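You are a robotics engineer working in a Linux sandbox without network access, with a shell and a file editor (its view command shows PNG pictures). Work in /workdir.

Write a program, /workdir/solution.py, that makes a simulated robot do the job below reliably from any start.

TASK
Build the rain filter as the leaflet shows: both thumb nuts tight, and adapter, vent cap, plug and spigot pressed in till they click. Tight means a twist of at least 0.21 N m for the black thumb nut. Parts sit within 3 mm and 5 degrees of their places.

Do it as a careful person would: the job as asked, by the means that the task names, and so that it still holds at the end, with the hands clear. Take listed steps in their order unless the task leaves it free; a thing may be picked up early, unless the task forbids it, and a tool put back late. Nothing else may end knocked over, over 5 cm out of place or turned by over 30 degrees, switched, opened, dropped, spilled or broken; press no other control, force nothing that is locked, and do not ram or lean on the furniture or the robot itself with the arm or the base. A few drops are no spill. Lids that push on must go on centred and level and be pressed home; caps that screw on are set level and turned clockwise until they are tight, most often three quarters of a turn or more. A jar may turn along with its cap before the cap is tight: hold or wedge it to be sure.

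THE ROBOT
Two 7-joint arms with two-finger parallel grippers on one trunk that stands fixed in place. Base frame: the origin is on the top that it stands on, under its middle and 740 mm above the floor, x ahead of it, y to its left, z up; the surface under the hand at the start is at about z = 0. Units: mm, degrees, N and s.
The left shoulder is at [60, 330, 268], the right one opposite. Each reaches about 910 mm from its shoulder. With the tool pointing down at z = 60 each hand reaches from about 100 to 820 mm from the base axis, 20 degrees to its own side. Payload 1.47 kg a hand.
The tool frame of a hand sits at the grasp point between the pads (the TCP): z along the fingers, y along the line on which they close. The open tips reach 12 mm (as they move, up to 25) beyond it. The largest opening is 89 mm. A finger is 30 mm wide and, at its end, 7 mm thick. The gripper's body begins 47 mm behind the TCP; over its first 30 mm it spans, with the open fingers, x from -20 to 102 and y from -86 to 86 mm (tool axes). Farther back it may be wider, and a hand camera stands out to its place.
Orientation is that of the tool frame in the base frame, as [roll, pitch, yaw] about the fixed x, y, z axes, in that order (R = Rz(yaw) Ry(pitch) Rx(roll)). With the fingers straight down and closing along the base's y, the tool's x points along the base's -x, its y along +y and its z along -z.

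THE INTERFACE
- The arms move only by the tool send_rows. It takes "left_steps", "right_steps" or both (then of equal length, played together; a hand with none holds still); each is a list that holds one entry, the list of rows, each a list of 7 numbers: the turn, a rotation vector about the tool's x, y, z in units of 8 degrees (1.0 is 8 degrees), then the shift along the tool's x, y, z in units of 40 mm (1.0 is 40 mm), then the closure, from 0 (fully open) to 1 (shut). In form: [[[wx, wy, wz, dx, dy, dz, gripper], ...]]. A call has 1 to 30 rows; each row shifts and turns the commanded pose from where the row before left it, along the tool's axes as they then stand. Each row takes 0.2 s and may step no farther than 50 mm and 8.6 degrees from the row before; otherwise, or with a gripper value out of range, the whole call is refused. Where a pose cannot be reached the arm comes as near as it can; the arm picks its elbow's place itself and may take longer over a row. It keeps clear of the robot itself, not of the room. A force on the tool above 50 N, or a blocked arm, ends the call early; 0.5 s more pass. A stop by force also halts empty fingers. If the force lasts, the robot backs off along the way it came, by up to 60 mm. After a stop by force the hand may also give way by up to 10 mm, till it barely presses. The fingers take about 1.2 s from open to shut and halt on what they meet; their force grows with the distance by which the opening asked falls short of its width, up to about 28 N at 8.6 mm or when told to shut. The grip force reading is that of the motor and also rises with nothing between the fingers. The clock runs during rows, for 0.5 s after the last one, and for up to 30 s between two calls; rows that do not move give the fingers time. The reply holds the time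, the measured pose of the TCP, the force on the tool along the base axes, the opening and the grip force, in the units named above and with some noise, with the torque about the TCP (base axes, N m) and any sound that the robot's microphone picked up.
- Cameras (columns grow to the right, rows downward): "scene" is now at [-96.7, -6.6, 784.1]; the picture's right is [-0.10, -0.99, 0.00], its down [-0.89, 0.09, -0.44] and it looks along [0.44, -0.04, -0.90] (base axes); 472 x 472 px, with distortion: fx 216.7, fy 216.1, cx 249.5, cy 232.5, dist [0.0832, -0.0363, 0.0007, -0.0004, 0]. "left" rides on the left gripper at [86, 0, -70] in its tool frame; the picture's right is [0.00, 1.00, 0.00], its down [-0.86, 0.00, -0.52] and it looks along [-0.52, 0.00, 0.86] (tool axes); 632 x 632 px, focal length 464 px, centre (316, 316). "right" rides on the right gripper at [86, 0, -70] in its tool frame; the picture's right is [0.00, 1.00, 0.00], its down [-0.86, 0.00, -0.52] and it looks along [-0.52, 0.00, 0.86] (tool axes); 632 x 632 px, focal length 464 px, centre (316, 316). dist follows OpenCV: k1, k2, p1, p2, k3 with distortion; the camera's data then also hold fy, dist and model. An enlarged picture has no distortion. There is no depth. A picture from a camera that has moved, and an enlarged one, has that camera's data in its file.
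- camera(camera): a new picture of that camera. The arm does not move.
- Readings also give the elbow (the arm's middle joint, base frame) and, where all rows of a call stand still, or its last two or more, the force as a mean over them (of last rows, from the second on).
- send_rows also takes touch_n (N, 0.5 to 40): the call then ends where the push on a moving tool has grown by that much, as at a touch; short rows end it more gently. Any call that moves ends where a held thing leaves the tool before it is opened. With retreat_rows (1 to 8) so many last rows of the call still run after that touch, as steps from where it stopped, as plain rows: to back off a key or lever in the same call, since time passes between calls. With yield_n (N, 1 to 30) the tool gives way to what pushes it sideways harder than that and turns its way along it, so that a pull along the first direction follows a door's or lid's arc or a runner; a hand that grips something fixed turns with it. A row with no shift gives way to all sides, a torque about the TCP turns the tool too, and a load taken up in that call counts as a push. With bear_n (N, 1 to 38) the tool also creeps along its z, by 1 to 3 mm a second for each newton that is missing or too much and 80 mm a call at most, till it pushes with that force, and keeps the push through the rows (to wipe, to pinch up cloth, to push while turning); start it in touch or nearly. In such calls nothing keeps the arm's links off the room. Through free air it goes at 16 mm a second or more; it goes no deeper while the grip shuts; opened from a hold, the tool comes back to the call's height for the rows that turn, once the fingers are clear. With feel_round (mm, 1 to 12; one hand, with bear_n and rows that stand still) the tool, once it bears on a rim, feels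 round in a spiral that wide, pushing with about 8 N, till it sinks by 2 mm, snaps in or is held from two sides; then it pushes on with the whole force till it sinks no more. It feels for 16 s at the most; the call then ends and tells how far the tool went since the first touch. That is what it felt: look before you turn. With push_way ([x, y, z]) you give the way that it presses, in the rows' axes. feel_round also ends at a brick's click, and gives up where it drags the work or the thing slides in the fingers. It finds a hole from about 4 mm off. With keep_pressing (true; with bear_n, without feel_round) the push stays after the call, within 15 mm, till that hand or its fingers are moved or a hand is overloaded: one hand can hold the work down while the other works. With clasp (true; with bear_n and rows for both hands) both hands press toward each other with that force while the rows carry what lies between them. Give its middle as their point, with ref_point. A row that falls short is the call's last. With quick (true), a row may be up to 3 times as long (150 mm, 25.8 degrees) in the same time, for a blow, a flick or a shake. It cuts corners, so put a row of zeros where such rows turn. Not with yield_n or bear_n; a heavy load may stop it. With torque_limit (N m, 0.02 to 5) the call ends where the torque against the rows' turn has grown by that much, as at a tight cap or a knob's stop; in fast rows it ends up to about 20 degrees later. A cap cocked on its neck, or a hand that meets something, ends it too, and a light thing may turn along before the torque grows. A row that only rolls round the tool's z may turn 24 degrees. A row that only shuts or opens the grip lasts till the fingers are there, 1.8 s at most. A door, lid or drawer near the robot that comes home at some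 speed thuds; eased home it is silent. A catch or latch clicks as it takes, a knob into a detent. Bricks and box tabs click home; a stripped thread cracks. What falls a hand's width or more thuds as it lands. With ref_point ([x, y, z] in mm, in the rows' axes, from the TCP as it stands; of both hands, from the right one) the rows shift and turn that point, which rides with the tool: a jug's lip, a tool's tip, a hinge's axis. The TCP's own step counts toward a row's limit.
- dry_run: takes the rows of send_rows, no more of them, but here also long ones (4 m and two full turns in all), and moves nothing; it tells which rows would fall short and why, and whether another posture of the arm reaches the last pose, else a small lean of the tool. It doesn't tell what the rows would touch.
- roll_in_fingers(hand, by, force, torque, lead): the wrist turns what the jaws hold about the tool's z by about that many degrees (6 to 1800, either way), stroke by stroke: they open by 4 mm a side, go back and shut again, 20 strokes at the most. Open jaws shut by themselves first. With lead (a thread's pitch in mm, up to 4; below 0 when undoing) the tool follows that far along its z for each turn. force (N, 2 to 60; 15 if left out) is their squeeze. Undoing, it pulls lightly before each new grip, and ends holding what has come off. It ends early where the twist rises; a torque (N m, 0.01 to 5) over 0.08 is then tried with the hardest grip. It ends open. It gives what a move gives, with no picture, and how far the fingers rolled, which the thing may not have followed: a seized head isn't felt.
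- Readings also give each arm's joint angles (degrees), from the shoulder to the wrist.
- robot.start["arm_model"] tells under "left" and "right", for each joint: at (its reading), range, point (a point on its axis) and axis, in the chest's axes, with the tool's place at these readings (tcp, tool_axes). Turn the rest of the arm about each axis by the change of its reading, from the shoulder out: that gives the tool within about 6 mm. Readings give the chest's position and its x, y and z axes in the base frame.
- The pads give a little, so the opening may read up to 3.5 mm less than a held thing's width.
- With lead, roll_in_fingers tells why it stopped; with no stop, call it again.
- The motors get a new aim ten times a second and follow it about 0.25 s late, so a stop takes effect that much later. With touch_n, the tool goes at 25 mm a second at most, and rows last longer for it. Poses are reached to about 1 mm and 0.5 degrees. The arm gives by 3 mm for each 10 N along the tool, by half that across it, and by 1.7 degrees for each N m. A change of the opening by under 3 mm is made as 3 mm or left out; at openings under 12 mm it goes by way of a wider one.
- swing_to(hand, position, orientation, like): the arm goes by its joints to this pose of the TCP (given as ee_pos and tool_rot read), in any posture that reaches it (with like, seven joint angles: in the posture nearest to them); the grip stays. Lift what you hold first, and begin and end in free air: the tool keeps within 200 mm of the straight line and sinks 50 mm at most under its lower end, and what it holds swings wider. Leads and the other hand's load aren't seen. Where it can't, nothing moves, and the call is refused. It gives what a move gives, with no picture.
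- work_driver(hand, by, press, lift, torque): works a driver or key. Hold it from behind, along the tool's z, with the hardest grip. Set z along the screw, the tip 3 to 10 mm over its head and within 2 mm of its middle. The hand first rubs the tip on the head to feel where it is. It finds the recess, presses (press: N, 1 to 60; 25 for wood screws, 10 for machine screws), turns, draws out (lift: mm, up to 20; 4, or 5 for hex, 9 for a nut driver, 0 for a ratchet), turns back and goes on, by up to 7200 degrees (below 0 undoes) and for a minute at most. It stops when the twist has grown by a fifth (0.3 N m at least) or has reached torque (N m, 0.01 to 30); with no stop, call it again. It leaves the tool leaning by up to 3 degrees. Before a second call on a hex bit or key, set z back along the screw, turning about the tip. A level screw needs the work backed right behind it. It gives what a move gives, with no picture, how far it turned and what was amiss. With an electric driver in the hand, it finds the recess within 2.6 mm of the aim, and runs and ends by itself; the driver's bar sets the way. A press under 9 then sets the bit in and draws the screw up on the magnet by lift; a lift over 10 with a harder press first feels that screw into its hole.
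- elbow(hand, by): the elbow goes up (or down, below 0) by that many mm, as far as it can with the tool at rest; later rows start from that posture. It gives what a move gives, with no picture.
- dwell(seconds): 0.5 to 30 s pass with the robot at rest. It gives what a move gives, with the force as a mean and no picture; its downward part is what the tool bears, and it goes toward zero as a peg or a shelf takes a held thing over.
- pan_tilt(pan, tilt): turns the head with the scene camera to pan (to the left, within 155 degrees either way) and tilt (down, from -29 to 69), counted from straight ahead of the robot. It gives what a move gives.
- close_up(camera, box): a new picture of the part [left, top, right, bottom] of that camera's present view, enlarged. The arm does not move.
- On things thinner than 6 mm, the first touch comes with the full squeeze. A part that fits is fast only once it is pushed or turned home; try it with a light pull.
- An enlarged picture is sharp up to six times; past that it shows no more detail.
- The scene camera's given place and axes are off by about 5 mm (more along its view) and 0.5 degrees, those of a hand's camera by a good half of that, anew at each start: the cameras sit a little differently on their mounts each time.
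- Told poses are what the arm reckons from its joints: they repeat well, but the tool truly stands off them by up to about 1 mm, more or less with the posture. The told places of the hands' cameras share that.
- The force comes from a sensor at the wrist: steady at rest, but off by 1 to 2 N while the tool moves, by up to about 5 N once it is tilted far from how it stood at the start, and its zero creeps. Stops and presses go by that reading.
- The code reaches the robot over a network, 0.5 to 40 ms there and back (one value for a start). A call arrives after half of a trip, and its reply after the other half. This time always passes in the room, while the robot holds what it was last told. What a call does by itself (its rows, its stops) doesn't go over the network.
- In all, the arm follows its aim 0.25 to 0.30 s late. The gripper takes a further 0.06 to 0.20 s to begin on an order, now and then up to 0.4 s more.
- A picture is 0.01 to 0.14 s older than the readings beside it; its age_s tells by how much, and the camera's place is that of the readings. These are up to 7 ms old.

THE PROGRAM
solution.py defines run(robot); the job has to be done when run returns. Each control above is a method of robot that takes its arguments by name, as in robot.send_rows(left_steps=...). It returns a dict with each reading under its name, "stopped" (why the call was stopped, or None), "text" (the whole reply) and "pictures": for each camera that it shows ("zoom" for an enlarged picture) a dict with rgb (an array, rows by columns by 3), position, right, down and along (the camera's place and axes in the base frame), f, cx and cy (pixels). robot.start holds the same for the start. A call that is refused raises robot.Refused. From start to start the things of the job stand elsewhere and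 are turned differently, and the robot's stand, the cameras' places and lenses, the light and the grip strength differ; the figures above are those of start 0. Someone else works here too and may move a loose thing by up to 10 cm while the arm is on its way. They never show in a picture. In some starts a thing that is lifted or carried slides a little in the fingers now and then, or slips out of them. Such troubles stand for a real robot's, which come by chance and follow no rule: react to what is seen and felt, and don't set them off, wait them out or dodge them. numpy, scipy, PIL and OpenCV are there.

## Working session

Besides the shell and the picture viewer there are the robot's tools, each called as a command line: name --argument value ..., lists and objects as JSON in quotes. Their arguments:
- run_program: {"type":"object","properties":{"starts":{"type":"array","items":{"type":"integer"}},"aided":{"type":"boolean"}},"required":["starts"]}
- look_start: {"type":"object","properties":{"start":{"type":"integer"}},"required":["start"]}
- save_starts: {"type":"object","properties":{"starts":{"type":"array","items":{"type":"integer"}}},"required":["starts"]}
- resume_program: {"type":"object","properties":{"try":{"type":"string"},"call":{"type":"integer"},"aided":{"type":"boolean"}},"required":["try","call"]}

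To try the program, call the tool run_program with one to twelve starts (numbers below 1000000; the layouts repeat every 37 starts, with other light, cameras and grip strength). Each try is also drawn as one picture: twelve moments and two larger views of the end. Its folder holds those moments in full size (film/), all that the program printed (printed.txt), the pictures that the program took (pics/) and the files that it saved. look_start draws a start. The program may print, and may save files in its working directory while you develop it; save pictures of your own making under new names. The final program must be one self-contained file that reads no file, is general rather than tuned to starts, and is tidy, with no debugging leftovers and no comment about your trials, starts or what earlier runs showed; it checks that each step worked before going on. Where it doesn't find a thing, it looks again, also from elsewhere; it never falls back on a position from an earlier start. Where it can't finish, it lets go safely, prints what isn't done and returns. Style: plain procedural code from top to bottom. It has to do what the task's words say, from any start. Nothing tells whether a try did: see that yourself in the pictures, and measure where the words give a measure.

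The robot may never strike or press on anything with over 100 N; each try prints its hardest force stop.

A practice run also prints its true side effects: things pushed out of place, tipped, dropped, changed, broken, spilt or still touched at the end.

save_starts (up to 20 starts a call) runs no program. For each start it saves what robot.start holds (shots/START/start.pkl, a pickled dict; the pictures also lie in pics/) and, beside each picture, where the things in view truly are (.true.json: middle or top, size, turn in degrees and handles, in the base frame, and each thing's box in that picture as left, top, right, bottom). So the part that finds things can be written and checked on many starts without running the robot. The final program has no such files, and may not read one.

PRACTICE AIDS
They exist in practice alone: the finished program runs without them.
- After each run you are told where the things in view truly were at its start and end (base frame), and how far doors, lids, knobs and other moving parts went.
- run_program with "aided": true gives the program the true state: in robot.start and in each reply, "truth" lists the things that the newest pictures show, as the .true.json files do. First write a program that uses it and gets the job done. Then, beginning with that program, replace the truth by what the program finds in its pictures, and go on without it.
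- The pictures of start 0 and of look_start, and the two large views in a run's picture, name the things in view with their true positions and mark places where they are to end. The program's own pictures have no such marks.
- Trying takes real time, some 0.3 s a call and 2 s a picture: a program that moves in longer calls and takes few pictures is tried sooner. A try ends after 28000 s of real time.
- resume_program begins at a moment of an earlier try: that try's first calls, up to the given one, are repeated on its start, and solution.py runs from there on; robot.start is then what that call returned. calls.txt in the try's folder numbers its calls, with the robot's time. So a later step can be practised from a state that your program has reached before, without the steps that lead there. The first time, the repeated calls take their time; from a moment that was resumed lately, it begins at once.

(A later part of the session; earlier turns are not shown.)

run_program --starts '[185,188,190,193,196,199,201,205,210,214,216,220]' --aided true

```text
start 185: the program ran to its end; ended at 1946 s after 1079 calls; force stops 0; side effects: none; picture: runs/046_start185/film.png
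truly, at the start (base frame, mm): weir plate middle [365.0, 200.0, 44.0], turned -90.0 degrees; coarse screen middle [365.0, 158.0, 44.0], turned -90.0 degrees; fine screen middle [365.0, 242.0, 44.0], turned -90.0 degrees; leaf basket middle [116.0, -92.0, 36.0], turned 15.0 degrees; float ball middle [392.0, -269.0, 26.0], turned -138.0 degrees; filter lid middle [390.0, -60.0, 64.0], turned -90.0 degrees; black thumb nut middle [510.0, -348.0, 8.0], turned 134.0 degrees; black thumb nut middle [190.0, -85.0, 8.0], turned -107.0 degrees; downspout adapter middle [127.0, 223.0, 22.0], turned -59.0 degrees; vent cap middle [45.0, -172.0, 10.0], turned -71.0 degrees; drain plug middle [241.0, -292.0, 25.0], turned -90.0 degrees; hose spigot middle [307.0, -318.0, 21.0], turned -68.0 degrees; filter leaflet middle [607.0, -22.0, 133.0], turned -81.0 degrees; cracked roller middle [245.0, -550.0, 20.0], turned -90.0 degrees; brass thumb nut middle [250.0, -685.0, 113.0], turned -90.0 degrees; steel roller middle [250.0, -685.0, 78.0], turned 90.0 degrees
truly, at the end (base frame, mm): coarse screen middle [140.0, 98.0, 3.0], turned -19.0 degrees; leaf basket middle [259.0, 11.0, 56.0], turned 28.0 degrees; filter lid middle [259.0, -59.0, 109.0], turned -90.0 degrees; black thumb nut middle [260.0, 78.0, 115.0], turned -167.0 degrees; black thumb nut middle [196.0, -167.0, 8.0], turned 135.0 degrees; downspout adapter middle [259.0, 13.0, 124.0], turned 90.0 degrees; vent cap middle [259.0, -141.0, 110.0], turned -61.0 degrees; drain plug middle [194.0, 12.0, 42.0], turned -90.0 degrees; hose spigot middle [185.0, -142.0, 60.0], turned -90.0 degrees
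ball: forced drop
coarse screen: forced drop
coarse screen: no free way for the right arm
coarse screen: this grip does not suit its place
coarse screen: no free way for the right arm
coarse screen: this grip does not suit its place
coarse screen: no free way for the right arm
coarse screen: this grip does not suit its place
coarse screen: the hand was stopped: stopped in row 5 (right hand): the held thing left the tool; the commanded pose is now the measured one
coarse screen: it has slid in the fingers
lid: forced drop
second nut: forced drop
second nut: no hand reaches it
second nut: no hand reaches it
second nut: no hand reaches it
second nut: no hand reaches it
second nut: no hand reaches it
second nut: no hand reaches it
second nut: no hand reaches it
second nut: no hand reaches it
second nut: no hand reaches it
second nut: no hand reaches it
second nut: no hand reaches it
second nut: no hand reaches it
second nut: no hand reaches it
vent cap: forced drop
spigot: forced drop
trying another view: no free way for the left arm
the rain filter is built

start 188: the program ran to its end; ended at 1284 s after 824 calls; force stops 0; side effects: none; picture: runs/046_start188/film.png
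truly, at the start (base frame, mm): weir plate middle [365.0, 200.0, 44.0], turned -90.0 degrees; coarse screen middle [365.0, 158.0, 44.0], turned -90.0 degrees; fine screen middle [365.0, 242.0, 44.0], turned -90.0 degrees; leaf basket middle [245.0, 186.0, 36.0], turned -49.0 degrees; float ball middle [404.0, -346.0, 26.0], turned 54.0 degrees; filter lid middle [390.0, -60.0, 64.0], turned -90.0 degrees; black thumb nut middle [485.0, -14.0, 8.0], turned -40.0 degrees; black thumb nut middle [31.0, -163.0, 8.0], turned -15.0 degrees; downspout adapter middle [13.0, 120.0, 22.0], turned 59.0 degrees; vent cap middle [207.0, -409.0, 14.0], turned -78.0 degrees; drain plug middle [311.0, -334.0, 21.0], turned -92.0 degrees; hose spigot middle [233.0, -364.0, 25.0], turned -90.0 degrees; filter leaflet middle [630.0, -22.0, 133.0], turned -92.0 degrees
truly, at the end (base frame, mm): leaf basket middle [260.0, 13.0, 56.0], turned -66.0 degrees; filter lid middle [261.0, -59.0, 109.0], turned -90.0 degrees; black thumb nut middle [260.0, -198.0, 116.0], turned -78.0 degrees; black thumb nut middle [260.0, 78.0, 115.0], turned 60.0 degrees; downspout adapter middle [261.0, 13.0, 124.0], turned 90.0 degrees; vent cap middle [261.0, -141.0, 110.0], turned -105.0 degrees; drain plug middle [194.0, 12.0, 42.0], turned -90.0 degrees; hose spigot middle [185.0, -142.0, 60.0], turned -90.0 degrees
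ball: forced drop
ball: it has slid in the fingers
ball: this grip does not suit its place
coarse screen: forced drop
lid: forced drop
second nut: forced drop
vent cap: forced drop
vent cap: the hand fell short
vent cap: the hand was stopped: stopped in row 1 (right hand): the held thing left the tool; the commanded pose is now the measured one
plug: it does not go in
spigot: forced drop
the rain filter is built

start 190: the program ran to its end; ended at 1215 s after 821 calls; force stops 0; side effects: none; picture: runs/046_start190/film.png
truly, at the start (base frame, mm): weir plate middle [365.0, 200.0, 44.0], turned -90.0 degrees; coarse screen middle [365.0, 158.0, 44.0], turned -90.0 degrees; fine screen middle [365.0, 242.0, 44.0], turned -90.0 degrees; leaf basket middle [103.0, 151.0, 36.0], turned 51.0 degrees; float ball middle [177.0, -227.0, 18.0], turned 172.0 degrees; filter lid middle [390.0, -60.0, 64.0], turned -90.0 degrees; black thumb nut middle [149.0, -147.0, 8.0], turned -138.0 degrees; black thumb nut middle [345.0, -459.0, 8.0], turned -24.0 degrees; downspout adapter middle [256.0, 248.0, 22.0], turned -159.0 degrees; vent cap middle [452.0, -238.0, 10.0], turned -128.0 degrees; drain plug middle [271.0, -314.0, 21.0], turned -87.0 degrees; hose spigot middle [233.0, -364.0, 25.0], turned -90.0 degrees; filter leaflet middle [617.0, -153.0, 133.0], turned -92.0 degrees
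truly, at the end (base frame, mm): leaf basket middle [260.0, 13.0, 56.0], turned 51.0 degrees; float ball middle [260.0, -141.0, 38.0], turned -11.0 degrees; filter lid middle [259.0, -59.0, 109.0], turned -90.0 degrees; black thumb nut middle [260.0, 78.0, 115.0], turned -50.0 degrees; black thumb nut middle [260.0, -198.0, 116.0], turned -121.0 degrees; downspout adapter middle [259.0, 13.0, 124.0], turned 90.0 degrees; vent cap middle [259.0, -141.0, 110.0], turned 99.0 degrees; drain plug middle [194.0, 12.0, 42.0], turned -90.0 degrees; hose spigot middle [185.0, -142.0, 60.0], turned -90.0 degrees
ball: forced drop
coarse screen: forced drop
lid: forced drop
second nut: forced drop
vent cap: forced drop
vent cap: it lies otherwise than it seemed to
vent cap: it is not where it was
spigot: forced drop
the rain filter is built

start 193: the program ran to its end; ended at 2829 s after 1396 calls; force stops 0; side effects: none; picture: runs/046_start193/film.png
truly, at the start (base frame, mm): weir plate middle [365.0, 300.0, 44.0], turned -90.0 degrees; coarse screen middle [365.0, 258.0, 44.0], turned -90.0 degrees; fine screen middle [365.0, 342.0, 44.0], turned -90.0 degrees; leaf basket middle [132.0, 210.0, 36.0], turned 100.0 degrees; float ball middle [451.0, -276.0, 18.0], turned -93.0 degrees; filter lid middle [390.0, 40.0, 64.0], turned -90.0 degrees; black thumb nut middle [480.0, -112.0, 8.0], turned 62.0 degrees; black thumb nut middle [492.0, 25.0, 8.0], turned 40.0 degrees; downspout adapter middle [396.0, 200.0, 22.0], turned 175.0 degrees; vent cap middle [280.0, -380.0, 10.0], turned 112.0 degrees; drain plug middle [329.0, -210.0, 21.0], turned -64.0 degrees; hose spigot middle [349.0, -266.0, 21.0], turned -95.0 degrees; filter leaflet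 middle [643.0, 77.0, 133.0], turned -89.0 degrees
truly, at the end (base frame, mm): fine screen middle [102.0, -135.0, 3.0], turned -51.0 degrees; leaf basket middle [260.0, 112.0, 56.0], turned 50.0 degrees; filter lid middle [259.0, 41.0, 111.0], turned -90.0 degrees; black thumb nut middle [260.0, -98.0, 116.0], turned 11.0 degrees; downspout adapter middle [259.0, 113.0, 125.0], turned -90.0 degrees; vent cap middle [260.0, -41.0, 114.0], turned 127.0 degrees; drain plug middle [136.0, -333.0, 13.0], turned -8.0 degrees; hose spigot middle [185.0, -42.0, 60.0], turned -90.0 degrees
basket: forced drop
basket: the right arm was stopped: stopped (right hand): the held thing left the tool; the commanded pose is now the measured one
trying another view: no free way for the right arm
weir plate: forced drop
weir plate: it has slid in the fingers
weir plate: the left arm was stopped: stopped (left hand): the held thing left the tool; the commanded pose is now the measured one
weir plate: no hand reaches it
weir plate: no hand reaches it
weir plate: no hand reaches it
weir plate: no hand reaches it
weir plate: no hand reaches it
weir plate: no hand reaches it
weir plate: no hand reaches it
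weir plate: no hand reaches it
weir plate: no hand reaches it
weir plate: no hand reaches it
weir plate: no hand reaches it
coarse screen: it has slid in the fingers
fine screen: forced drop
fine screen: the fingers did not close on it
fine screen: it lies otherwise than it seemed to
fine screen: the fingers did not close on it
fine screen: no free way for the right arm
fine screen: this grip does not suit its place
fine screen: no free way for the right arm
fine screen: this grip does not suit its place
fine screen: no free way for the right arm
fine screen: this grip does not suit its place
fine screen: the fingers did not close on it
fine screen: it is not where it was
first nut: forced drop
first nut: it lies otherwise than it seemed to
first nut: no hand reaches it
first nut: no hand reaches it
first nut: no hand reaches it
adapter: forced drop
plug: the hand was stopped: stopped in row 5 (left hand): the held thing left the tool; the commanded pose is now the measured one
plug: forced drop
plug: no hand reaches it
plug: no hand reaches it
plug: no hand reaches it
plug: no hand reaches it
plug: no hand reaches it
plug: no hand reaches it
plug: no hand reaches it
plug: no hand reaches it
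plug: no hand reaches it
plug: no hand reaches it
plug: no hand reaches it
plug: no hand reaches it
the rain filter is built

start 196: the program ran to its end; ended at 2107 s after 1113 calls; force stops 1, the hardest at 58 N; side effects: none; picture: runs/046_start196/film.png
truly, at the start (base frame, mm): weir plate middle [365.0, 400.0, 44.0], turned -90.0 degrees; coarse screen middle [365.0, 358.0, 44.0], turned -90.0 degrees; fine screen middle [365.0, 442.0, 44.0], turned -90.0 degrees; leaf basket middle [462.0, 411.0, 36.0], turned -178.0 degrees; float ball middle [442.0, -149.0, 18.0], turned -174.0 degrees; filter lid middle [390.0, 140.0, 64.0], turned -90.0 degrees; black thumb nut middle [132.0, 61.0, 8.0], turned 158.0 degrees; black thumb nut middle [354.0, -68.0, 16.0], turned 1.0 degrees; downspout adapter middle [482.0, 300.0, 22.0], turned 72.0 degrees; vent cap middle [144.0, -169.0, 10.0], turned 147.0 degrees; drain plug middle [302.0, -116.0, 21.0], turned -91.0 degrees; hose spigot middle [233.0, -164.0, 25.0], turned -90.0 degrees; filter leaflet middle [646.0, 147.0, 133.0], turned -89.0 degrees; folded crew t-shirt middle [359.0, 688.0, 29.0], turned -89.0 degrees; folded crew t-shirt middle [366.0, 691.0, 9.0], turned -91.0 degrees
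truly, at the end (base frame, mm): coarse screen middle [342.0, 294.0, 16.0], turned -95.0 degrees; leaf basket middle [260.0, 211.0, 56.0], turned 105.0 degrees; filter lid middle [259.0, 141.0, 109.0], turned -90.0 degrees; black thumb nut middle [260.0, 2.0, 115.0], turned 151.0 degrees; black thumb nut middle [260.0, 278.0, 115.0], turned -15.0 degrees; downspout adapter middle [259.0, 213.0, 124.0], turned 90.0 degrees; vent cap middle [69.0, -254.0, 12.0], turned 144.0 degrees; drain plug middle [194.0, 212.0, 42.0], turned -90.0 degrees; hose spigot middle [185.0, 58.0, 60.0], turned -90.0 degrees
ball: forced drop
coarse screen: forced drop
coarse screen: no grip suits its place
coarse screen: no grip suits its place
lid: forced drop
second nut: it lies otherwise than it seemed to
second nut: forced drop
vent cap: forced drop
vent cap: no hand reaches it
vent cap: no hand reaches it
vent cap: no hand reaches it
trying another view: no free way for the left arm
vent cap: no hand reaches it
vent cap: no hand reaches it
vent cap: no hand reaches it
spigot: forced drop
the rain filter is built

start 199: the program ran to its end; ended at 1832 s after 1154 calls; force stops 0; side effects: filter float on the floor; picture: runs/046_start199/film.png
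truly, at the start (base frame, mm): weir plate middle [365.0, 200.0, 44.0], turned -90.0 degrees; coarse screen middle [365.0, 158.0, 44.0], turned -90.0 degrees; fine screen middle [365.0, 242.0, 44.0], turned -90.0 degrees; leaf basket middle [97.0, -7.0, 36.0], turned -75.0 degrees; float ball middle [459.0, -246.0, 18.0], turned 167.0 degrees; filter lid middle [390.0, -60.0, 64.0], turned -90.0 degrees; black thumb nut middle [164.0, -198.0, 8.0], turned 4.0 degrees; black thumb nut middle [496.0, -338.0, 8.0], turned -81.0 degrees; downspout adapter middle [480.0, 3.0, 22.0], turned -108.0 degrees; vent cap middle [214.0, -215.0, 10.0], turned 102.0 degrees; drain plug middle [350.0, -319.0, 21.0], turned -59.0 degrees; hose spigot middle [262.0, -330.0, 21.0], turned -85.0 degrees; filter leaflet middle [644.0, -60.0, 133.0], turned -90.0 degrees; cracked roller middle [245.0, -550.0, 20.0], turned -90.0 degrees
truly, at the end (base frame, mm): coarse screen middle [385.0, 99.0, 8.0], turned 90.0 degrees; leaf basket middle [260.0, 12.0, 56.0], turned -17.0 degrees; float ball middle [-546.0, -106.0, -722.0], turned 82.0 degrees; filter lid middle [259.0, -59.0, 109.0], turned -90.0 degrees; black thumb nut middle [260.0, -198.0, 115.0], turned -79.0 degrees; black thumb nut middle [260.0, 78.0, 116.0], turned -19.0 degrees; downspout adapter middle [259.0, 13.0, 124.0], turned -90.0 degrees; vent cap middle [259.0, -141.0, 110.0], turned 116.0 degrees; drain plug middle [194.0, 12.0, 42.0], turned -90.0 degrees; hose spigot middle [185.0, -142.0, 60.0], turned 90.0 degrees
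ball: forced drop
ball: it is nowhere to be seen
weir plate: it has slid in the fingers
weir plate: it has slid in the fingers
coarse screen: forced drop
coarse screen: it has slid in the fingers
coarse screen: it does not go in
coarse screen: it does not go in
coarse screen: it does not go in
coarse screen: the fingers did not close on it
coarse screen: the fingers did not close on it
coarse screen: it lies otherwise than it seemed to
coarse screen: it has slid in the fingers
coarse screen: the hand fell short
coarse screen: it has slid in the fingers
coarse screen: it has slid in the fingers
lid: it lies otherwise than it seemed to
lid: forced drop
second nut: forced drop
vent cap: no free way for the left arm
vent cap: no free way for the left arm
vent cap: no free way for the left arm
spigot: forced drop
the rain filter is built

start 201: the program ran to its end; ended at 2388 s after 1314 calls; force stops 2, the hardest at 66 N; side effects: none; picture: runs/046_start201/film.png
truly, at the start (base frame, mm): weir plate middle [365.0, 700.0, 44.0], turned -90.0 degrees; coarse screen middle [365.0, 658.0, 44.0], turned -90.0 degrees; fine screen middle [365.0, 742.0, 44.0], turned -90.0 degrees; leaf basket middle [57.0, 610.0, 36.0], turned -15.0 degrees; float ball middle [476.0, 376.0, 18.0], turned -4.0 degrees; filter lid middle [390.0, 440.0, 64.0], turned -90.0 degrees; black thumb nut middle [76.0, 101.0, 8.0], turned 128.0 degrees; black thumb nut middle [466.0, 171.0, 8.0], turned 86.0 degrees; downspout adapter middle [247.0, 683.0, 22.0], turned -152.0 degrees; vent cap middle [311.0, 49.0, 10.0], turned -140.0 degrees; drain plug middle [306.0, 167.0, 21.0], turned -95.0 degrees; hose spigot middle [239.0, 168.0, 21.0], turned -95.0 degrees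; brass thumb nut middle [250.0, -185.0, 113.0], turned -90.0 degrees; cracked roller middle [245.0, -50.0, 20.0], turned -90.0 degrees; steel roller middle [250.0, -185.0, 78.0], turned 90.0 degrees; nylon roller middle [250.0, -185.0, 44.0], turned 90.0 degrees
truly, at the end (base frame, mm): filter lid middle [259.0, 439.0, 109.0], turned -90.0 degrees; black thumb nut middle [260.0, 302.0, 115.0], turned 112.0 degrees; vent cap middle [259.0, 357.0, 110.0], turned -110.0 degrees; hose spigot middle [185.0, 358.0, 60.0], turned -90.0 degrees
basket: forced drop
weir plate: forced drop
weir plate: forced drop
weir plate: the hand was stopped: stopped in row 2 (left hand): the force on the tool passed its limit at 62 N (the readings are from after the stop); the commanded pose is now the measured one
coarse screen: it lies otherwise than it seemed to
coarse screen: it lies otherwise than it seemed to
coarse screen: forced drop
coarse screen: the hand fell short
coarse screen: the fingers met something on the way to it
coarse screen: it is not where it was
coarse screen: the hand fell short
coarse screen: it lies otherwise than it seemed to
coarse screen: it has slid in the fingers
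coarse screen: this grip does not suit its place
fine screen: forced drop
fine screen: this grip does not suit its place
fine screen: this grip does not suit its place
fine screen: this grip does not suit its place
fine screen: it has slid in the fingers
fine screen: it lies otherwise than it seemed to
fine screen: it has slid in the fingers
fine screen: this grip does not suit its place
fine screen: it lies otherwise than it seemed to
first nut: it lies otherwise than it seemed to
first nut: forced drop
first nut: it lies otherwise than it seemed to
first nut: the hand was stopped: stopped in row 3 (left hand): the force on the tool passed its limit at 66 N (the readings are from after the stop); the commanded pose is now the measured one
backing off: the hand fell short
first nut: this grip does not suit its place
first nut: the fingers met something on the way to it
first nut: it is not where it was
first nut: it is not where it was
spigot: the hand was stopped: stopped in row 3 (right hand): the held thing left the tool; the commanded pose is now the measured one
the rain filter is built

start 205: the program ran to its end; ended at 1729 s after 987 calls; force stops 1, the hardest at 61 N; side effects: none; picture: runs/046_start205/film.png
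truly, at the start (base frame, mm): weir plate middle [365.0, 100.0, 44.0], turned -90.0 degrees; coarse screen middle [365.0, 58.0, 44.0], turned -90.0 degrees; fine screen middle [365.0, 142.0, 44.0], turned -90.0 degrees; leaf basket middle [137.0, -177.0, 36.0], turned -37.0 degrees; float ball middle [384.0, -547.0, 18.0], turned 76.0 degrees; filter lid middle [390.0, -160.0, 64.0], turned -90.0 degrees; black thumb nut middle [432.0, -351.0, 8.0], turned 103.0 degrees; black thumb nut middle [336.0, -454.0, 16.0], turned -107.0 degrees; downspout adapter middle [165.0, 103.0, 22.0], turned 82.0 degrees; vent cap middle [296.0, -386.0, 18.0], turned -178.0 degrees; drain plug middle [243.0, -392.0, 25.0], turned -90.0 degrees; hose spigot middle [268.0, -421.0, 21.0], turned 74.0 degrees; brass thumb nut middle [250.0, -785.0, 113.0], turned -90.0 degrees; steel roller middle [250.0, -785.0, 78.0], turned 90.0 degrees; tie bar middle [250.0, -870.0, 99.0], turned -90.0 degrees; steel roller middle [250.0, -870.0, 78.0], turned 90.0 degrees
truly, at the end (base frame, mm): leaf basket middle [260.0, -87.0, 56.0], turned -24.0 degrees; float ball middle [260.0, -241.0, 38.0], turned -176.0 degrees; filter lid middle [259.0, -160.0, 109.0], turned -90.0 degrees; black thumb nut middle [260.0, -298.0, 115.0], turned -98.0 degrees; black thumb nut middle [260.0, -22.0, 115.0], turned -32.0 degrees; downspout adapter middle [259.0, -88.0, 124.0], turned 90.0 degrees; vent cap middle [128.0, -278.0, 12.0], turned -15.0 degrees; drain plug middle [194.0, -88.0, 42.0], turned -90.0 degrees; hose spigot middle [185.0, -242.0, 60.0], turned 90.0 degrees
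ball: forced drop
coarse screen: forced drop
lid: forced drop
second nut: forced drop
adapter: the hand was stopped: stopped in row 1 (right hand): the force on the tool passed its limit at 61 N (the readings are from after the stop); the commanded pose is now the measured one
vent cap: forced drop
vent cap: no hand reaches it
vent cap: no hand reaches it
vent cap: no hand reaches it
vent cap: no hand reaches it
vent cap: no hand reaches it
vent cap: no hand reaches it
vent cap: no hand reaches it
vent cap: no hand reaches it
plug: the right arm was stopped: stopped (right hand): the held thing left the tool; the commanded pose is now the measured one
plug: it lies otherwise than it seemed to
plug: the hand was stopped: stopped in row 5 (right hand): the held thing left the tool; the commanded pose is now the measured one
spigot: forced drop
the rain filter is built

start 210: the program ran to its end; ended at 1001 s after 516 calls; force stops 0; side effects: none; picture: runs/046_start210/film.png
truly, at the start (base frame, mm): weir plate middle [365.0, -100.0, 44.0], turned -90.0 degrees; coarse screen middle [365.0, -142.0, 44.0], turned -90.0 degrees; fine screen middle [365.0, -58.0, 44.0], turned -90.0 degrees; leaf basket middle [185.0, -79.0, 36.0], turned -78.0 degrees; float ball middle [339.0, -734.0, 18.0], turned -149.0 degrees; filter lid middle [390.0, -360.0, 64.0], turned -90.0 degrees; black thumb nut middle [117.0, -637.0, 8.0], turned -87.0 degrees; black thumb nut middle [465.0, -734.0, 8.0], turned -115.0 degrees; downspout adapter middle [151.0, -186.0, 22.0], turned -53.0 degrees; vent cap middle [384.0, -513.0, 10.0], turned 53.0 degrees; drain plug middle [304.0, -628.0, 21.0], turned -71.0 degrees; hose spigot middle [240.0, -639.0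, 21.0], turned -88.0 degrees; brass thumb nut middle [250.0, -985.0, 113.0], turned -90.0 degrees; cracked roller middle [245.0, -850.0, 20.0], turned -90.0 degrees; steel roller middle [250.0, -985.0, 78.0], turned 90.0 degrees; folded crew t-shirt middle [359.0, 188.0, 29.0], turned -89.0 degrees
truly, at the end (base frame, mm): weir plate middle [260.0, -340.0, 56.0], turned -90.0 degrees; coarse screen middle [260.0, -369.0, 56.0], turned 90.0 degrees; fine screen middle [260.0, -400.0, 56.0], turned -90.0 degrees; leaf basket middle [260.0, -288.0, 56.0], turned 112.0 degrees; filter lid middle [332.0, -352.0, 48.0], turned -90.0 degrees; black thumb nut middle [117.0, -637.0, 8.0], turned -87.0 degrees; downspout adapter middle [148.0, -203.0, 22.0], turned -56.0 degrees; vent cap middle [449.0, -257.0, 12.0], turned 178.0 degrees; hose spigot middle [240.0, -639.0, 21.0], turned -88.0 degrees
ball: forced drop
coarse screen: forced drop
coarse screen: no free way for the left arm
coarse screen: no free way for the left arm
coarse screen: no free way for the left arm
lid: the right arm was stopped: stopped (right hand): the held thing left the tool; the commanded pose is now the measured one
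lid: forced drop
giving up: no lid
not done: first nut, second nut, adapter, vent cap, plug, spigot

start 214: the program ran to its end; ended at 2729 s after 1355 calls; force stops 0; side effects: none; picture: runs/046_start214/film.png
truly, at the start (base frame, mm): weir plate middle [365.0, 300.0, 44.0], turned -90.0 degrees; coarse screen middle [365.0, 258.0, 44.0], turned -90.0 degrees; fine screen middle [365.0, 342.0, 44.0], turned -90.0 degrees; leaf basket middle [18.0, 198.0, 36.0], turned 102.0 degrees; float ball middle [290.0, -331.0, 18.0], turned -33.0 degrees; filter lid middle [390.0, 40.0, 64.0], turned -90.0 degrees; black thumb nut middle [112.0, 6.0, 8.0], turned 77.0 degrees; black thumb nut middle [360.0, -127.0, 8.0], turned -64.0 degrees; downspout adapter middle [247.0, 300.0, 22.0], turned -89.0 degrees; vent cap middle [20.0, -164.0, 10.0], turned 82.0 degrees; drain plug middle [283.0, -208.0, 21.0], turned -105.0 degrees; hose spigot middle [261.0, -264.0, 24.0], turned -90.0 degrees; filter leaflet middle [610.0, -82.0, 133.0], turned -85.0 degrees; folded crew t-shirt middle [358.0, 588.0, 29.0], turned -89.0 degrees; folded crew t-shirt middle [365.0, 591.0, 9.0], turned -91.0 degrees
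truly, at the end (base frame, mm): fine screen middle [556.0, 208.0, 3.0], turned -120.0 degrees; leaf basket middle [260.0, 111.0, 56.0], turned -132.0 degrees; filter lid middle [260.0, 41.0, 109.0], turned -90.0 degrees; black thumb nut middle [260.0, -98.0, 116.0], turned 38.0 degrees; black thumb nut middle [160.0, -40.0, 8.0], turned -167.0 degrees; downspout adapter middle [260.0, 113.0, 124.0], turned -90.0 degrees; vent cap middle [259.0, -41.0, 110.0], turned -142.0 degrees; drain plug middle [194.0, 112.0, 42.0], turned 90.0 degrees; hose spigot middle [185.0, -42.0, 60.0], turned -90.0 degrees
basket: forced drop
trying another view: no free way for the right arm
trying another view: no free way for the right arm
trying another view: no free way for the right arm
basket: it is not where it was
basket: the hand fell short
basket: the hand fell short
weir plate: forced drop
fine screen: forced drop
fine screen: it lies otherwise than it seemed to
fine screen: forced drop
fine screen: the hand was stopped: stopped in row 5 (left hand): the held thing left the tool; the commanded pose is now the measured one
fine screen: it has slid in the fingers
fine screen: this grip does not suit its place
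fine screen: it has slid in the fingers
fine screen: it does not go in
fine screen: it does not go in
fine screen: it does not go in
first nut: forced drop
first nut: no grip suits its place
adapter: no free way for the right arm
adapter: this grip does not suit its place
adapter: no free way for the right arm
adapter: this grip does not suit its place
adapter: no free way for the right arm
adapter: this grip does not suit its place
adapter: it lies otherwise than it seemed to
adapter: it lies otherwise than it seemed to
trying another view: no free way for the left arm
trying another view: no free way for the left arm
vent cap: the left arm was stopped: stopped (left hand): the held thing left the tool; the commanded pose is now the measured one
plug: forced drop
the rain filter is built

start 216: the program ran to its end; ended at 1789 s after 1082 calls; force stops 0; side effects: none; picture: runs/046_start216/film.png
truly, at the start (base frame, mm): weir plate middle [365.0, 300.0, 44.0], turned -90.0 degrees; coarse screen middle [365.0, 258.0, 44.0], turned -90.0 degrees; fine screen middle [365.0, 342.0, 44.0], turned -90.0 degrees; leaf basket middle [471.0, 287.0, 36.0], turned -88.0 degrees; float ball middle [150.0, -84.0, 18.0], turned -102.0 degrees; filter lid middle [390.0, 40.0, 64.0], turned -90.0 degrees; black thumb nut middle [139.0, -149.0, 8.0], turned 94.0 degrees; black thumb nut middle [416.0, -308.0, 9.0], turned 43.0 degrees; downspout adapter middle [218.0, 266.0, 22.0], turned -68.0 degrees; vent cap middle [481.0, -63.0, 10.0], turned -148.0 degrees; drain plug middle [286.0, -216.0, 21.0], turned -92.0 degrees; hose spigot middle [233.0, -264.0, 25.0], turned -90.0 degrees; filter leaflet middle [630.0, 25.0, 133.0], turned -93.0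 degrees; folded crew t-shirt middle [359.0, 588.0, 29.0], turned -89.0 degrees; folded crew t-shirt middle [366.0, 591.0, 9.0], turned -91.0 degrees
truly, at the end (base frame, mm): coarse screen middle [63.0, 61.0, 36.0], turned -90.0 degrees; leaf basket middle [260.0, 112.0, 56.0], turned -146.0 degrees; float ball middle [261.0, -42.0, 38.0], turned 24.0 degrees; filter lid middle [259.0, 39.0, 109.0], turned -90.0 degrees; black thumb nut middle [260.0, -98.0, 115.0], turned -57.0 degrees; black thumb nut middle [260.0, 178.0, 115.0], turned 150.0 degrees; downspout adapter middle [259.0, 111.0, 124.0], turned -90.0 degrees; vent cap middle [259.0, -43.0, 110.0], turned 4.0 degrees; drain plug middle [194.0, 112.0, 42.0], turned -90.0 degrees; hose spigot middle [185.0, -42.0, 60.0], turned -90.0 degrees
ball: forced drop
coarse screen: forced drop
coarse screen: it has slid in the fingers
coarse screen: this grip does not suit its place
coarse screen: it is not where it was
coarse screen: no free way for the right arm
coarse screen: this grip does not suit its place
coarse screen: no free way for the right arm
coarse screen: this grip does not suit its place
coarse screen: no free way for the right arm
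coarse screen: this grip does not suit its place
coarse screen: it has slid in the fingers
coarse screen: this grip does not suit its place
coarse screen: no free way for the right arm
coarse screen: this grip does not suit its place
lid: forced drop
second nut: forced drop
vent cap: forced drop
vent cap: it does not show in the fingers as it should
vent cap: it does not show in the fingers as it should
spigot: forced drop
spigot: the left arm was stopped: stopped (left hand): the held thing left the tool; the commanded pose is now the measured one
spigot: the hand was stopped: stopped in row 5 (left hand): the held thing left the tool; the commanded pose is now the measured one
the rain filter is built

start 220: the program ran to its end; ended at 1931 s after 1156 calls; force stops 1, the hardest at 50 N; side effects: none; picture: runs/046_start220/film.png
truly, at the start (base frame, mm): weir plate middle [365.0, 100.0, 44.0], turned -90.0 degrees; coarse screen middle [365.0, 58.0, 44.0], turned -90.0 degrees; fine screen middle [365.0, 142.0, 44.0], turned -90.0 degrees; leaf basket middle [221.0, 111.0, 36.0], turned 50.0 degrees; float ball middle [299.0, -317.0, 18.0], turned -56.0 degrees; filter lid middle [390.0, -160.0, 64.0], turned -90.0 degrees; black thumb nut middle [443.0, -274.0, 8.0], turned -115.0 degrees; black thumb nut middle [417.0, -329.0, 8.0], turned -102.0 degrees; downspout adapter middle [497.0, 60.0, 22.0], turned 73.0 degrees; vent cap middle [436.0, -448.0, 10.0], turned 142.0 degrees; drain plug middle [305.0, -417.0, 21.0], turned -85.0 degrees; hose spigot middle [233.0, -464.0, 25.0], turned -90.0 degrees; filter leaflet middle [602.0, -216.0, 133.0], turned -86.0 degrees
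truly, at the end (base frame, mm): 
basket: forced drop
basket: this grip does not suit its place
weir plate: forced drop
weir plate: this grip does not suit its place
weir plate: it has slid in the fingers
weir plate: this grip does not suit its place
weir plate: it does not go in
weir plate: it does not go in
weir plate: it does not go in
fine screen: forced drop
fine screen: it has slid in the fingers
fine screen: this grip does not suit its place
fine screen: it has slid in the fingers
first nut: forced drop
first nut: forced drop
first nut: the hand fell short
first nut: this grip does not suit its place
first nut: it is not where it was
first nut: it is not where it was
first nut: it is not where it was
first nut: it is not where it was
plug: forced drop
the rain filter is built
```

```bash
cd /workdir; for d in runs/04[67]_start{185,188,190,193,196,199,201,205,210,214,216,220}; do [ -f $d/debug.txt ] && { echo == $d; grep "DROP\|RESULT.*FAILED\|RESULT.* ok [1-9]\|TRUE\|Traceback" $d/debug.txt | cut -c1-150; }; done
```

```text
== runs/046_start185
[117 196s] DROP ball from [ 298.2 -191.4  146.8]
[194 310s] RESULT ball ok 74 14
[236 363s] DROP coarse screen from [319.9  11.8 133.5]
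[470 850s] TRUE [([140.0, 98.0, 3.0], 90)]
[470 850s] RESULT coarse screen FAILED _Spent() 231 224
[522 923s] DROP lid from [275.3 -62.4 138.4]
[569 996s] RESULT lid ok 44 19
[623 1066s] DROP second nut from [179.6 -76.6  78.6]
[805 1507s] TRUE [([260.0, 78.0, 115.0], 0), ([179.0, -77.0, 86.0], 0)]
[805 1507s] RESULT second nut FAILED Trouble('the second nut could not be fitted') 179 273
[879 1648s] DROP vent cap from [  72.5 -149.3   92.8]
[948 1751s] RESULT vent cap ok 66 17
[991 1811s] DROP spigot from [ 146.7 -167.5  100.7]
[1073 1934s] RESULT spigot ok 79 35
== runs/046_start188
[110 173s] DROP ball from [ 403.1 -345.8   95.5]
[185 267s] RESULT ball ok 72 10
[232 324s] DROP coarse screen from [354.7 132.3 100.7]
[318 486s] RESULT coarse screen ok 83 58
[360 541s] DROP lid from [277.1 -62.3 138.2]
[407 618s] RESULT lid ok 44 19
[453 688s] DROP second nut from [ 300.4 -178.   131.1]
[497 745s] RESULT second nut ok 41 14
[555 822s] DROP vent cap from [ 231.  -384.6  101.4]
[696 1099s] RESULT vent cap ok 138 226
[760 1192s] DROP spigot from [ 283.9 -350.8  143.6]
[820 1274s] RESULT spigot ok 57 11
== runs/046_start190
[128 195s] DROP ball from [ 213.2 -196.5  134. ]
[175 250s] RESULT ball ok 44 8
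[225 310s] DROP coarse screen from [366.2 157.7  78.5]
[276 379s] RESULT coarse screen ok 48 7
[326 441s] DROP lid from [284.4 -63.  137.2]
[376 522s] RESULT lid ok 47 20
[438 605s] DROP second nut from [ 351.5 -406.8   82.8]
[514 741s] RESULT second nut ok 73 47
[575 825s] DROP vent cap from [ 316.4 -187.1  149.6]
[685 1033s] RESULT vent cap ok 107 75
[760 1130s] DROP spigot from [ 177.2 -133.4   64.1]
[815 1205s] RESULT spigot ok 52 17
== runs/046_start193
[83 151s] DROP basket from [131.8 209.8  70.4]
[211 361s] RESULT basket ok 125 54
[264 430s] DROP weir plate from [313.1 119.5 148.4]
[438 856s] TRUE [([258.0, 26.0, 23.0], 90)]
[438 856s] RESULT weir plate FAILED Trouble('the weir plate could not be fitted') 171 318
[491 942s] DROP fine screen from [289.6  31.2 124.1]
[725 1459s] TRUE [([95.0, -141.0, 54.0], 92)]
[725 1459s] RESULT fine screen FAILED _Spent() 231 263
[773 1515s] DROP first nut from [324.7 111.  173.4]
[1007 2143s] TRUE [([337.0, 90.0, 15.0], 90), ([492.0, 25.0, 8.0], 0)]
[1007 2143s] RESULT first nut FAILED _Spent() 231 502
[1056 2201s] DROP adapter from [316.7 135.8 142.1]
[1107 2295s] RESULT adapter ok 48 39
[1181 2392s] DROP plug from [ 249.  -180.8  195.6]
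[1357 2771s] TRUE [([136.0, -333.0, 13.0], 90)]
[1357 2771s] RESULT plug FAILED Trouble('the plug could not be fitted') 173 179
== runs/046_start196
[104 169s] DROP ball from [273.4  40.5 137.4]
[162 248s] RESULT ball ok 55 14
[207 303s] DROP coarse screen from [349.9 259.  120.1]
[441 867s] TRUE [([342.0, 294.0, 16.0], 90)]
[441 867s] RESULT coarse screen FAILED _Spent() 231 240
[492 929s] DROP lid from [268.2 138.2 140.5]
[540 1009s] RESULT lid ok 45 18
[589 1071s] DROP second nut from [97.5 53.4 79.6]
[713 1289s] RESULT second nut ok 121 175
[766 1361s] DROP vent cap from [247.5  -2.1 148.2]
[1000 1928s] TRUE [([69.0, -254.0, 12.0], 90)]
[1000 1928s] RESULT vent cap FAILED _Spent() 231 274
[1043 1996s] DROP spigot from [162.9  30.9 106. ]
[1106 2094s] RESULT spigot ok 60 15
== runs/046_start199
[125 191s] DROP ball from [ 296.3 -174.   138.1]
[359 510s] TRUE [([298.0, -174.0, 113.0], 7)]
[359 510s] RESULT ball FAILED _Spent() 231 71
[403 571s] DROP coarse screen from [315.6  35.5 128.8]
[637 1044s] TRUE [([385.0, 99.0, 8.0], 86)]
[637 1044s] RESULT coarse screen FAILED _Spent() 231 242
[697 1126s] DROP lid from [261.  -60.9 139.6]
[747 1223s] RESULT lid ok 47 119
[801 1303s] DROP second nut from [ 155.9 -190.    69.7]
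[918 1504s] RESULT second nut ok 114 174
[1089 1734s] DROP spigot from [ 193.6 -202.   118.7]
[1150 1824s] RESULT spigot ok 58 16
== runs/046_start201
[76 124s] DROP basket from [ 79.8 608.7  77.3]
[156 258s] RESULT basket ok 77 69
[199 306s] DROP weir plate from [376.8 700.3  78.5]
[284 507s] DROP adapter from [523.3 225.9 191.8]
[404 700s] RESULT weir plate ok 117 411
[424 755s] DROP first nut from [390.4 368.1 101.8]
[625 1144s] RESULT coarse screen ok 198 179
[638 1158s] DROP fine screen from [332.  492.4 142.3]
[833 1542s] RESULT fine screen ok 192 167
[892 1671s] DROP plug from [311.2 156.4  89.7]
[1052 1994s] RESULT first nut ok 157 427
== runs/046_start205
[116 203s] DROP ball from [ 392.4 -460.6  114.2]
[162 260s] RESULT ball ok 43 7
[212 321s] DROP coarse screen from [ 286.6 -131.   130.2]
[251 406s] RESULT coarse screen ok 36 51
[301 477s] DROP lid from [ 276.9 -162.2  137.9]
[344 549s] RESULT lid ok 40 20
[393 605s] DROP second nut from [ 287.4 -305.7  146.1]
[467 724s] RESULT second nut ok 71 40
[551 829s] DROP vent cap from [ 296.4 -384.4   81.2]
[785 1420s] TRUE [([128.0, -278.0, 12.0], 90)]
[785 1420s] RESULT vent cap FAILED _Spent() 231 446
[896 1580s] DROP spigot from [ 281.5 -425.2   90.5]
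[981 1717s] RESULT spigot ok 82 31
== runs/046_start210
[121 200s] DROP ball from [ 264.2 -447.   130.3]
[140 227s] RESULT ball ok 16 5
[187 286s] DROP coarse screen from [ 359.5 -209.3  115. ]
[326 578s] RESULT coarse screen ok 136 122
[488 926s] DROP vent cap from [ 418.6 -429.5   78.3]
[513 966s] TRUE [([332.0, -352.0, 48.0], 54)]
[513 966s] RESULT lid FAILED _Spent() 22 604
== runs/046_start214
[86 153s] DROP basket from [ 31.9 192.8  76.2]
[311 626s] RESULT basket ok 222 285
[355 678s] DROP weir plate from [267.8  67.1 122.8]
[432 823s] RESULT weir plate ok 74 141
[470 872s] DROP fine screen from [369.9 327.7  84.2]
[594 1177s] DROP adapter from [ 141.3 -100.9  103.8]
[786 1501s] TRUE [([494.0, 204.0, 94.0], 54)]
[786 1501s] RESULT fine screen FAILED _Spent() 189 524
[833 1569s] DROP first nut from [347.6  -0.3 141.9]
[950 1833s] TRUE [([160.0, 39.0, 8.0], 0), ([160.0, -40.0, 8.0], 180)]
[950 1833s] RESULT first nut FAILED _Spent() 114 581
[1275 2615s] DROP plug from [ 226.8 -122.3  150.1]
[1317 2677s] RESULT plug ok 39 15
== runs/046_start216
[103 150s] DROP ball from [251.4 -46.8 131. ]
[120 169s] RESULT ball ok 14 4
[162 220s] DROP coarse screen from [296.1  70.8 125.9]
[392 745s] TRUE [([156.0, 60.0, 114.0], 90)]
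[392 745s] RESULT coarse screen FAILED Trouble('the coarse screen could not be fitted') 227 283
[450 823s] DROP lid from [378.8  38.3 122.8]
[501 896s] RESULT lid ok 48 13
[561 971s] DROP second nut from [ 223.1 -119.1  141.3]
[667 1170s] RESULT second nut ok 103 62
[731 1260s] DROP vent cap from [390.2 -70.4 107.8]
[879 1486s] RESULT vent cap ok 145 58
[972 1616s] DROP spigot from [164.7 -16.4  61.4]
[1077 1777s] RESULT spigot ok 102 49
== runs/046_start220
[83 133s] DROP basket from [220.3 111.1  70.3]
[214 316s] RESULT basket ok 128 37
[262 370s] DROP weir plate from [337.4   5.6 149.1]
[459 680s] RESULT weir plate ok 194 179
[507 741s] DROP fine screen from [372.   68.9  95.4]
[623 940s] RESULT fine screen ok 113 72
[665 1000s] DROP first nut from [263.3 -25.4 142.1]
[696 1063s] DROP adapter from [268.3 107.8  59.9]
[930 1587s] TRUE [([417.0, -329.0, 8.0], 0)]
[930 1587s] RESULT first nut FAILED _Spent() 231 314
[1055 1776s] DROP plug from [179.9 -86.6  93.6]
[1110 1860s] RESULT plug ok 52 20
```

```bash
cd /workdir && show(){ awk -F'[[ ]' -v a=$2 -v b=$3 '$2>=a && $2<=b' runs/046_start$1/debug.txt | grep -v ">>\|housing\|feel short" | cut -c1-150; }; echo 185; show 185 236 470; echo 216; show 216 162 392
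```

```text
185
[236 363s] DROP coarse screen from [319.9  11.8 133.5]
[239 367s]   !! put: forced drop
[240 368s]   search coarse screen
[253 385s]   find coarse screen n=4 0.50 4.8s at [469.2  62.1  44. ] err [ 0.2  0.1 -0. ] tilt 90/90
[253 385s]   plan coarse screen right lean 70 span 6 open 28 cost 17.5 staged True 31.9s
[264 436s]   find coarse screen n=1 0.76 0.1s at [468.5  63.1  44.1] err [-0.5  1.1  0.1] tilt 90/90
[266 437s]   find coarse screen n=2 0.76 0.3s at [468.5  63.1  44.1] err [-0.5  1.1  0.1] tilt 90/90
[271 444s]   took w=5.9 at [469.3  62.2 114.9] err [-0.7  0.2 -0.1] tilt 90/90
[271 444s]   !! put: no free way for the right arm
[271 444s]   !! put: this grip does not suit its place
[273 451s]   hold 0.45/0.46 at [468.6  63.3  99.1] err [-0.4  0.3  0.1] tilt 90/90
[275 454s]   hold 0.41/0.42 at [468.4  62.7  76.8] err [-0.6  0.7  0.8] tilt 90/90
[286 469s]   plan coarse screen right lean 65 span 6 open 28 cost 18.3 staged True 31.3s
[292 504s]   find coarse screen n=1 0.74 0.1s at [467.9  63.2  44.1] err [-1.1  1.2  0.1] tilt 90/90
[294 505s]   find coarse screen n=2 0.70 0.3s at [468.   63.1  44.1] err [-1.   1.1  0.1] tilt 90/90
[302 514s]   took w=5.9 at [469.   62.5 114.8] err [0.  0.5 0.8] tilt 90/90
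[302 514s]   !! put: no free way for the right arm
[302 514s]   !! put: this grip does not suit its place
[304 524s]   hold 0.41/0.43 at [467.8  63.3  99.5] err [-0.2  0.3  0.5] tilt 90/90
[306 527s]   hold 0.42/0.45 at [468.5  62.7  76.6] err [-0.5  0.7  0.6] tilt 90/90
[311 536s]   plan coarse screen right lean 70 span 6 open 28 cost 20.0 staged True 29.2s
[316 572s]   find coarse screen n=1 0.93 0.1s at [468.3  61.6  44. ] err [ 0.3 -0.4  0. ] tilt 90/90
[318 573s]   find coarse screen n=2 0.92 0.2s at [468.3  61.6  44. ] err [ 0.3 -0.4 -0. ] tilt 90/90
[326 583s]   took w=5.9 at [468.   61.1 113.9] err [ 0.   0.1 -0.1] tilt 91/90
[326 583s]   !! put: no free way for the right arm
[326 583s]   !! put: this grip does not suit its place
[328 591s]   hold 0.66/0.67 at [467.7  62.2  98.8] err [-0.3  0.2 -0.2] tilt 91/90
[330 592s]   hold 0.70/0.70 at [468.2  62.4  76.4] err [ 0.2 -0.6 -0.6] tilt 91/90
[343 608s]   plan coarse screen right lean 70 span 6 open 28 cost 20.7 staged True 32.2s
[348 645s]   find coarse screen n=1 0.79 0.1s at [467.5  63.3  44.1] err [-0.5  1.3  0.1] tilt 90/90
[350 646s]   find coarse screen n=2 0.75 0.3s at [467.3  63.2  44.1] err [-0.7  1.2  0.1] tilt 90/90
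[356 654s]   !! take: the hand was stopped: stopped in row 5 (right hand): the held thing left the tool; the commanded pose is now the measured one
[357 655s]   search coarse screen
[370 671s]   find coarse screen n=4 0.49 8.7s at [474.2  21.8  19.4] err [-1.8 -0.2  0.4] tilt 90/90
[370 671s]   plan coarse screen left lean 90 span 72 open 89 cost 20.1 staged True 11.9s
[382 712s]   find coarse screen n=1 0.72 0.1s at [475.   21.8  17.9] err [-1.  -0.2 -1.1] tilt 90/90
[387 716s]   find coarse screen n=2 0.80 0.3s at [475.   21.6  18. ] err [-1.  -0.4 -1. ] tilt 90/90
[395 726s]   took w=72.2 at [487.1  21.   87.6] err [-0.9  0.  -0.4] tilt 90/90
[399 730s]   hold 0.19/0.46 at [140.5 100.   57.5] err [ 0.5  1.  -0.5] tilt 90/90
[403 734s]   hold 0.47/0.48 at [139.9  99.8  35.1] err [-0.1  1.8 -0.9] tilt 90/90
[408 743s]   plan adapter right lean 12 span 80.6 open 89 cost 9.4 staged True 11.9s
[422 778s]   find adapter n=1 0.60 0.2s at [126.8 222.7  21.5] err [-0.2 -0.3 -0.5] tilt 0/0
[425 780s]   find adapter n=2 0.56 0.4s at [126.9 222.7  21.5] err [-0.1 -0.3 -0.5] tilt 0/0
[433 790s]   took w=80.7 at [127.4 222.6  91.8] err [ 0.4 -0.4 -0.2] tilt 0/0
[435 792s]   !! check_hold: it has slid in the fingers
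[435 792s]   !! put: it has slid in the fingers
[437 796s]   hold 0.41/0.41 at [127.3 223.1  76.6] err [ 0.3 -0.9 -0.4] tilt 0/0
[440 799s]   hold 0.40/0.40 at [127.5 222.7  52.7] err [ 0.5 -0.3 -0.3] tilt 0/0
[446 810s]   plan adapter right lean 12 span 80.6 open 89 cost 8.8 staged True 12.3s
[449 824s]   find adapter n=1 0.59 0.2s at [127.1 223.5  21.5] err [ 0.1 -0.5 -0.5] tilt 0/0
[454 828s]   find adapter n=2 0.55 0.4s at [127.1 223.5  21.4] err [ 0.1 -0.5 -0.6] tilt 0/0
[462 837s]   took w=80.7 at [127.1 223.8  91. ] err [ 0.1 -0.2 -0. ] tilt 0/0
[466 844s]   hold 0.39/0.39 at [219.9 199.6  76.9] err [-0.1 -0.4 -0.1] tilt 0/0
[468 847s]   hold 0.38/0.38 at [220.1 199.   53.5] err [ 0.1 -0.  -0.5] tilt 0/0
[470 850s] TRUE [([140.0, 98.0, 3.0], 90)]
[470 850s] RESULT coarse screen FAILED _Spent() 231 224
216
[162 220s] DROP coarse screen from [296.1  70.8 125.9]
[165 225s]   !! put: forced drop
[166 226s]   search coarse screen
[179 245s]   find coarse screen n=4 0.63 39.8s at [262.9  70.9 106.4] err [-0.1 -0.1 -0.6] tilt 142/40
[179 245s]   plan coarse screen right lean 90 span 6 open 28 cost 11.2 staged True 34.9s
[190 298s]   find coarse screen n=1 0.68 0.2s at [264.1  70.5 106.6] err [ 1.1 -0.5 -0.4] tilt 139/40
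[194 301s]   find coarse screen n=2 0.76 0.4s at [264.3  70.6 106.6] err [ 1.3 -0.4 -0.4] tilt 139/40
[202 310s]   took w=5.5 at [265.   71.  176.6] err [ 1.  -0.  -0.4] tilt 140/40
[205 313s]   !! check_hold: it has slid in the fingers
[205 313s]   !! put: it has slid in the fingers
[205 313s]   !! put: this grip does not suit its place
[208 318s]   hold 0.33/0.36 at [119.7  59.7  98.6] err [-9.3 -0.3 -9.4] tilt 90/108
[210 320s]   hold 0.37/0.42 at [119.6  60.3  76.5] err [-9.4  0.3 -9.5] tilt 90/108
[221 334s]   plan coarse screen right lean 40 span 6 open 28 cost 26.2 staged True 27.4s
[225 366s]   find coarse screen n=1 0.20 1.3s NONE
[225 366s]   !! take: it is not where it was
[225 366s]   search coarse screen
[247 420s]   find coarse screen n=4 0.45 10.0s at [155.8  59.8  44.2] err [-0.2 -0.2  0.2] tilt 90/90
[247 420s]   plan coarse screen right lean 65 span 6 open 28 cost 16.5 staged True 25.3s
[252 457s]   find coarse screen n=1 0.80 0.1s at [156.2  59.8  44.1] err [ 0.2 -0.2  0.1] tilt 90/90
[255 460s]   find coarse screen n=2 0.79 0.3s at [156.2  59.8  44.1] err [ 0.2 -0.2  0.1] tilt 90/90
[263 469s]   took w=6.0 at [155.6  59.4 114.9] err [-0.4  0.4 -0.1] tilt 92/90
[263 469s]   !! put: no free way for the right arm
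[263 469s]   !! put: this grip does not suit its place
[265 472s]   hold 0.36/0.43 at [155.6  59.9  99.5] err [-0.4 -0.1 -0.5] tilt 92/90
[267 474s]   hold 0.36/0.41 at [156.   59.3  76. ] err [-0.  -0.7  0. ] tilt 92/90
[273 484s]   plan coarse screen right lean 65 span 6 open 28 cost 20.5 staged True 24.4s
[276 510s]   find coarse screen n=1 0.79 0.1s at [156.8  59.   44.1] err [ 0.8 -0.   0.1] tilt 90/90
[278 512s]   find coarse screen n=2 0.76 0.3s at [156.9  59.2  44. ] err [0.9 0.2 0. ] tilt 90/90
[282 517s]   took w=6.0 at [156.9  59.1 114.3] err [ 0.9  0.1 -0.7] tilt 89/90
[282 517s]   !! put: no free way for the right arm
[282 517s]   !! put: this grip does not suit its place
[284 520s]   hold 0.33/0.41 at [157.2  59.3  99.1] err [ 1.2 -0.7 -0.9] tilt 89/90
[287 523s]   hold 0.36/0.41 at [157.1  58.6  75.8] err [ 1.1 -0.4 -0.2] tilt 89/90
[299 538s]   plan coarse screen right lean 70 span 6 open 28 cost 16.8 staged True 28.5s
[302 569s]   find coarse screen n=1 0.80 0.2s at [156.5  58.7  44.1] err [ 0.5 -0.3  0.1] tilt 90/90
[304 570s]   find coarse screen n=2 0.80 0.3s at [156.7  58.7  44.2] err [ 0.7 -0.3  0.2] tilt 90/90
[312 579s]   took w=6.0 at [155.8  58.5 114.7] err [ 0.8 -0.5 -0.3] tilt 92/90
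[312 579s]   !! put: no free way for the right arm
[312 579s]   !! put: this grip does not suit its place
[314 581s]   hold 0.42/0.45 at [156.   58.5  99.6] err [-0.  -0.5 -0.4] tilt 92/90
[318 585s]   hold 0.43/0.43 at [156.2  58.3  76. ] err [ 0.2 -0.7 -0. ] tilt 91/90
[323 594s]   plan coarse screen left lean 70 span 6 open 28 cost 22.0 staged True 25.1s
[338 645s]   find coarse screen n=1 0.93 0.1s at [156.   58.6  44. ] err [-0.  -0.4  0. ] tilt 90/90
[340 646s]   find coarse screen n=2 0.94 0.2s at [155.9  58.7  44.1] err [-0.1 -0.3  0.1] tilt 90/90
[348 655s]   took w=6.0 at [155.1  59.8 115.2] err [-0.9 -0.2  0.2] tilt 90/90
[352 662s]   !! check_hold: it has slid in the fingers
[352 662s]   !! put: it has slid in the fingers
[352 662s]   !! put: this grip does not suit its place
[358 671s]   hold 0.68/0.68 at [155.7  59.5  99.4] err [-0.3 -0.5  0.4] tilt 90/91
[360 672s]   hold 0.67/0.69 at [155.2  60.   76.4] err [-0.8 -0.   0.4] tilt 90/91
[373 688s]   plan coarse screen right lean 70 span 6 open 28 cost 21.6 staged True 25.1s
[386 738s]   find coarse screen n=1 0.78 0.1s at [156.1  60.   44.1] err [ 0.1 -0.   0.1] tilt 90/90
[388 740s]   find coarse screen n=2 0.81 0.3s at [156.4  60.   44.1] err [0.4 0.  0.1] tilt 90/90
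[392 745s]   took w=6.0 at [156.1  59.5 114.5] err [ 0.1 -0.5  0.5] tilt 90/90
[392 745s]   !! put: no free way for the right arm
[392 745s]   !! put: this grip does not suit its place
[392 745s]   !! mount: the coarse screen could not be fitted
[392 745s] TRUE [([156.0, 60.0, 114.0], 90)]
[392 745s] RESULT coarse screen FAILED Trouble('the coarse screen could not be fitted') 227 283
```

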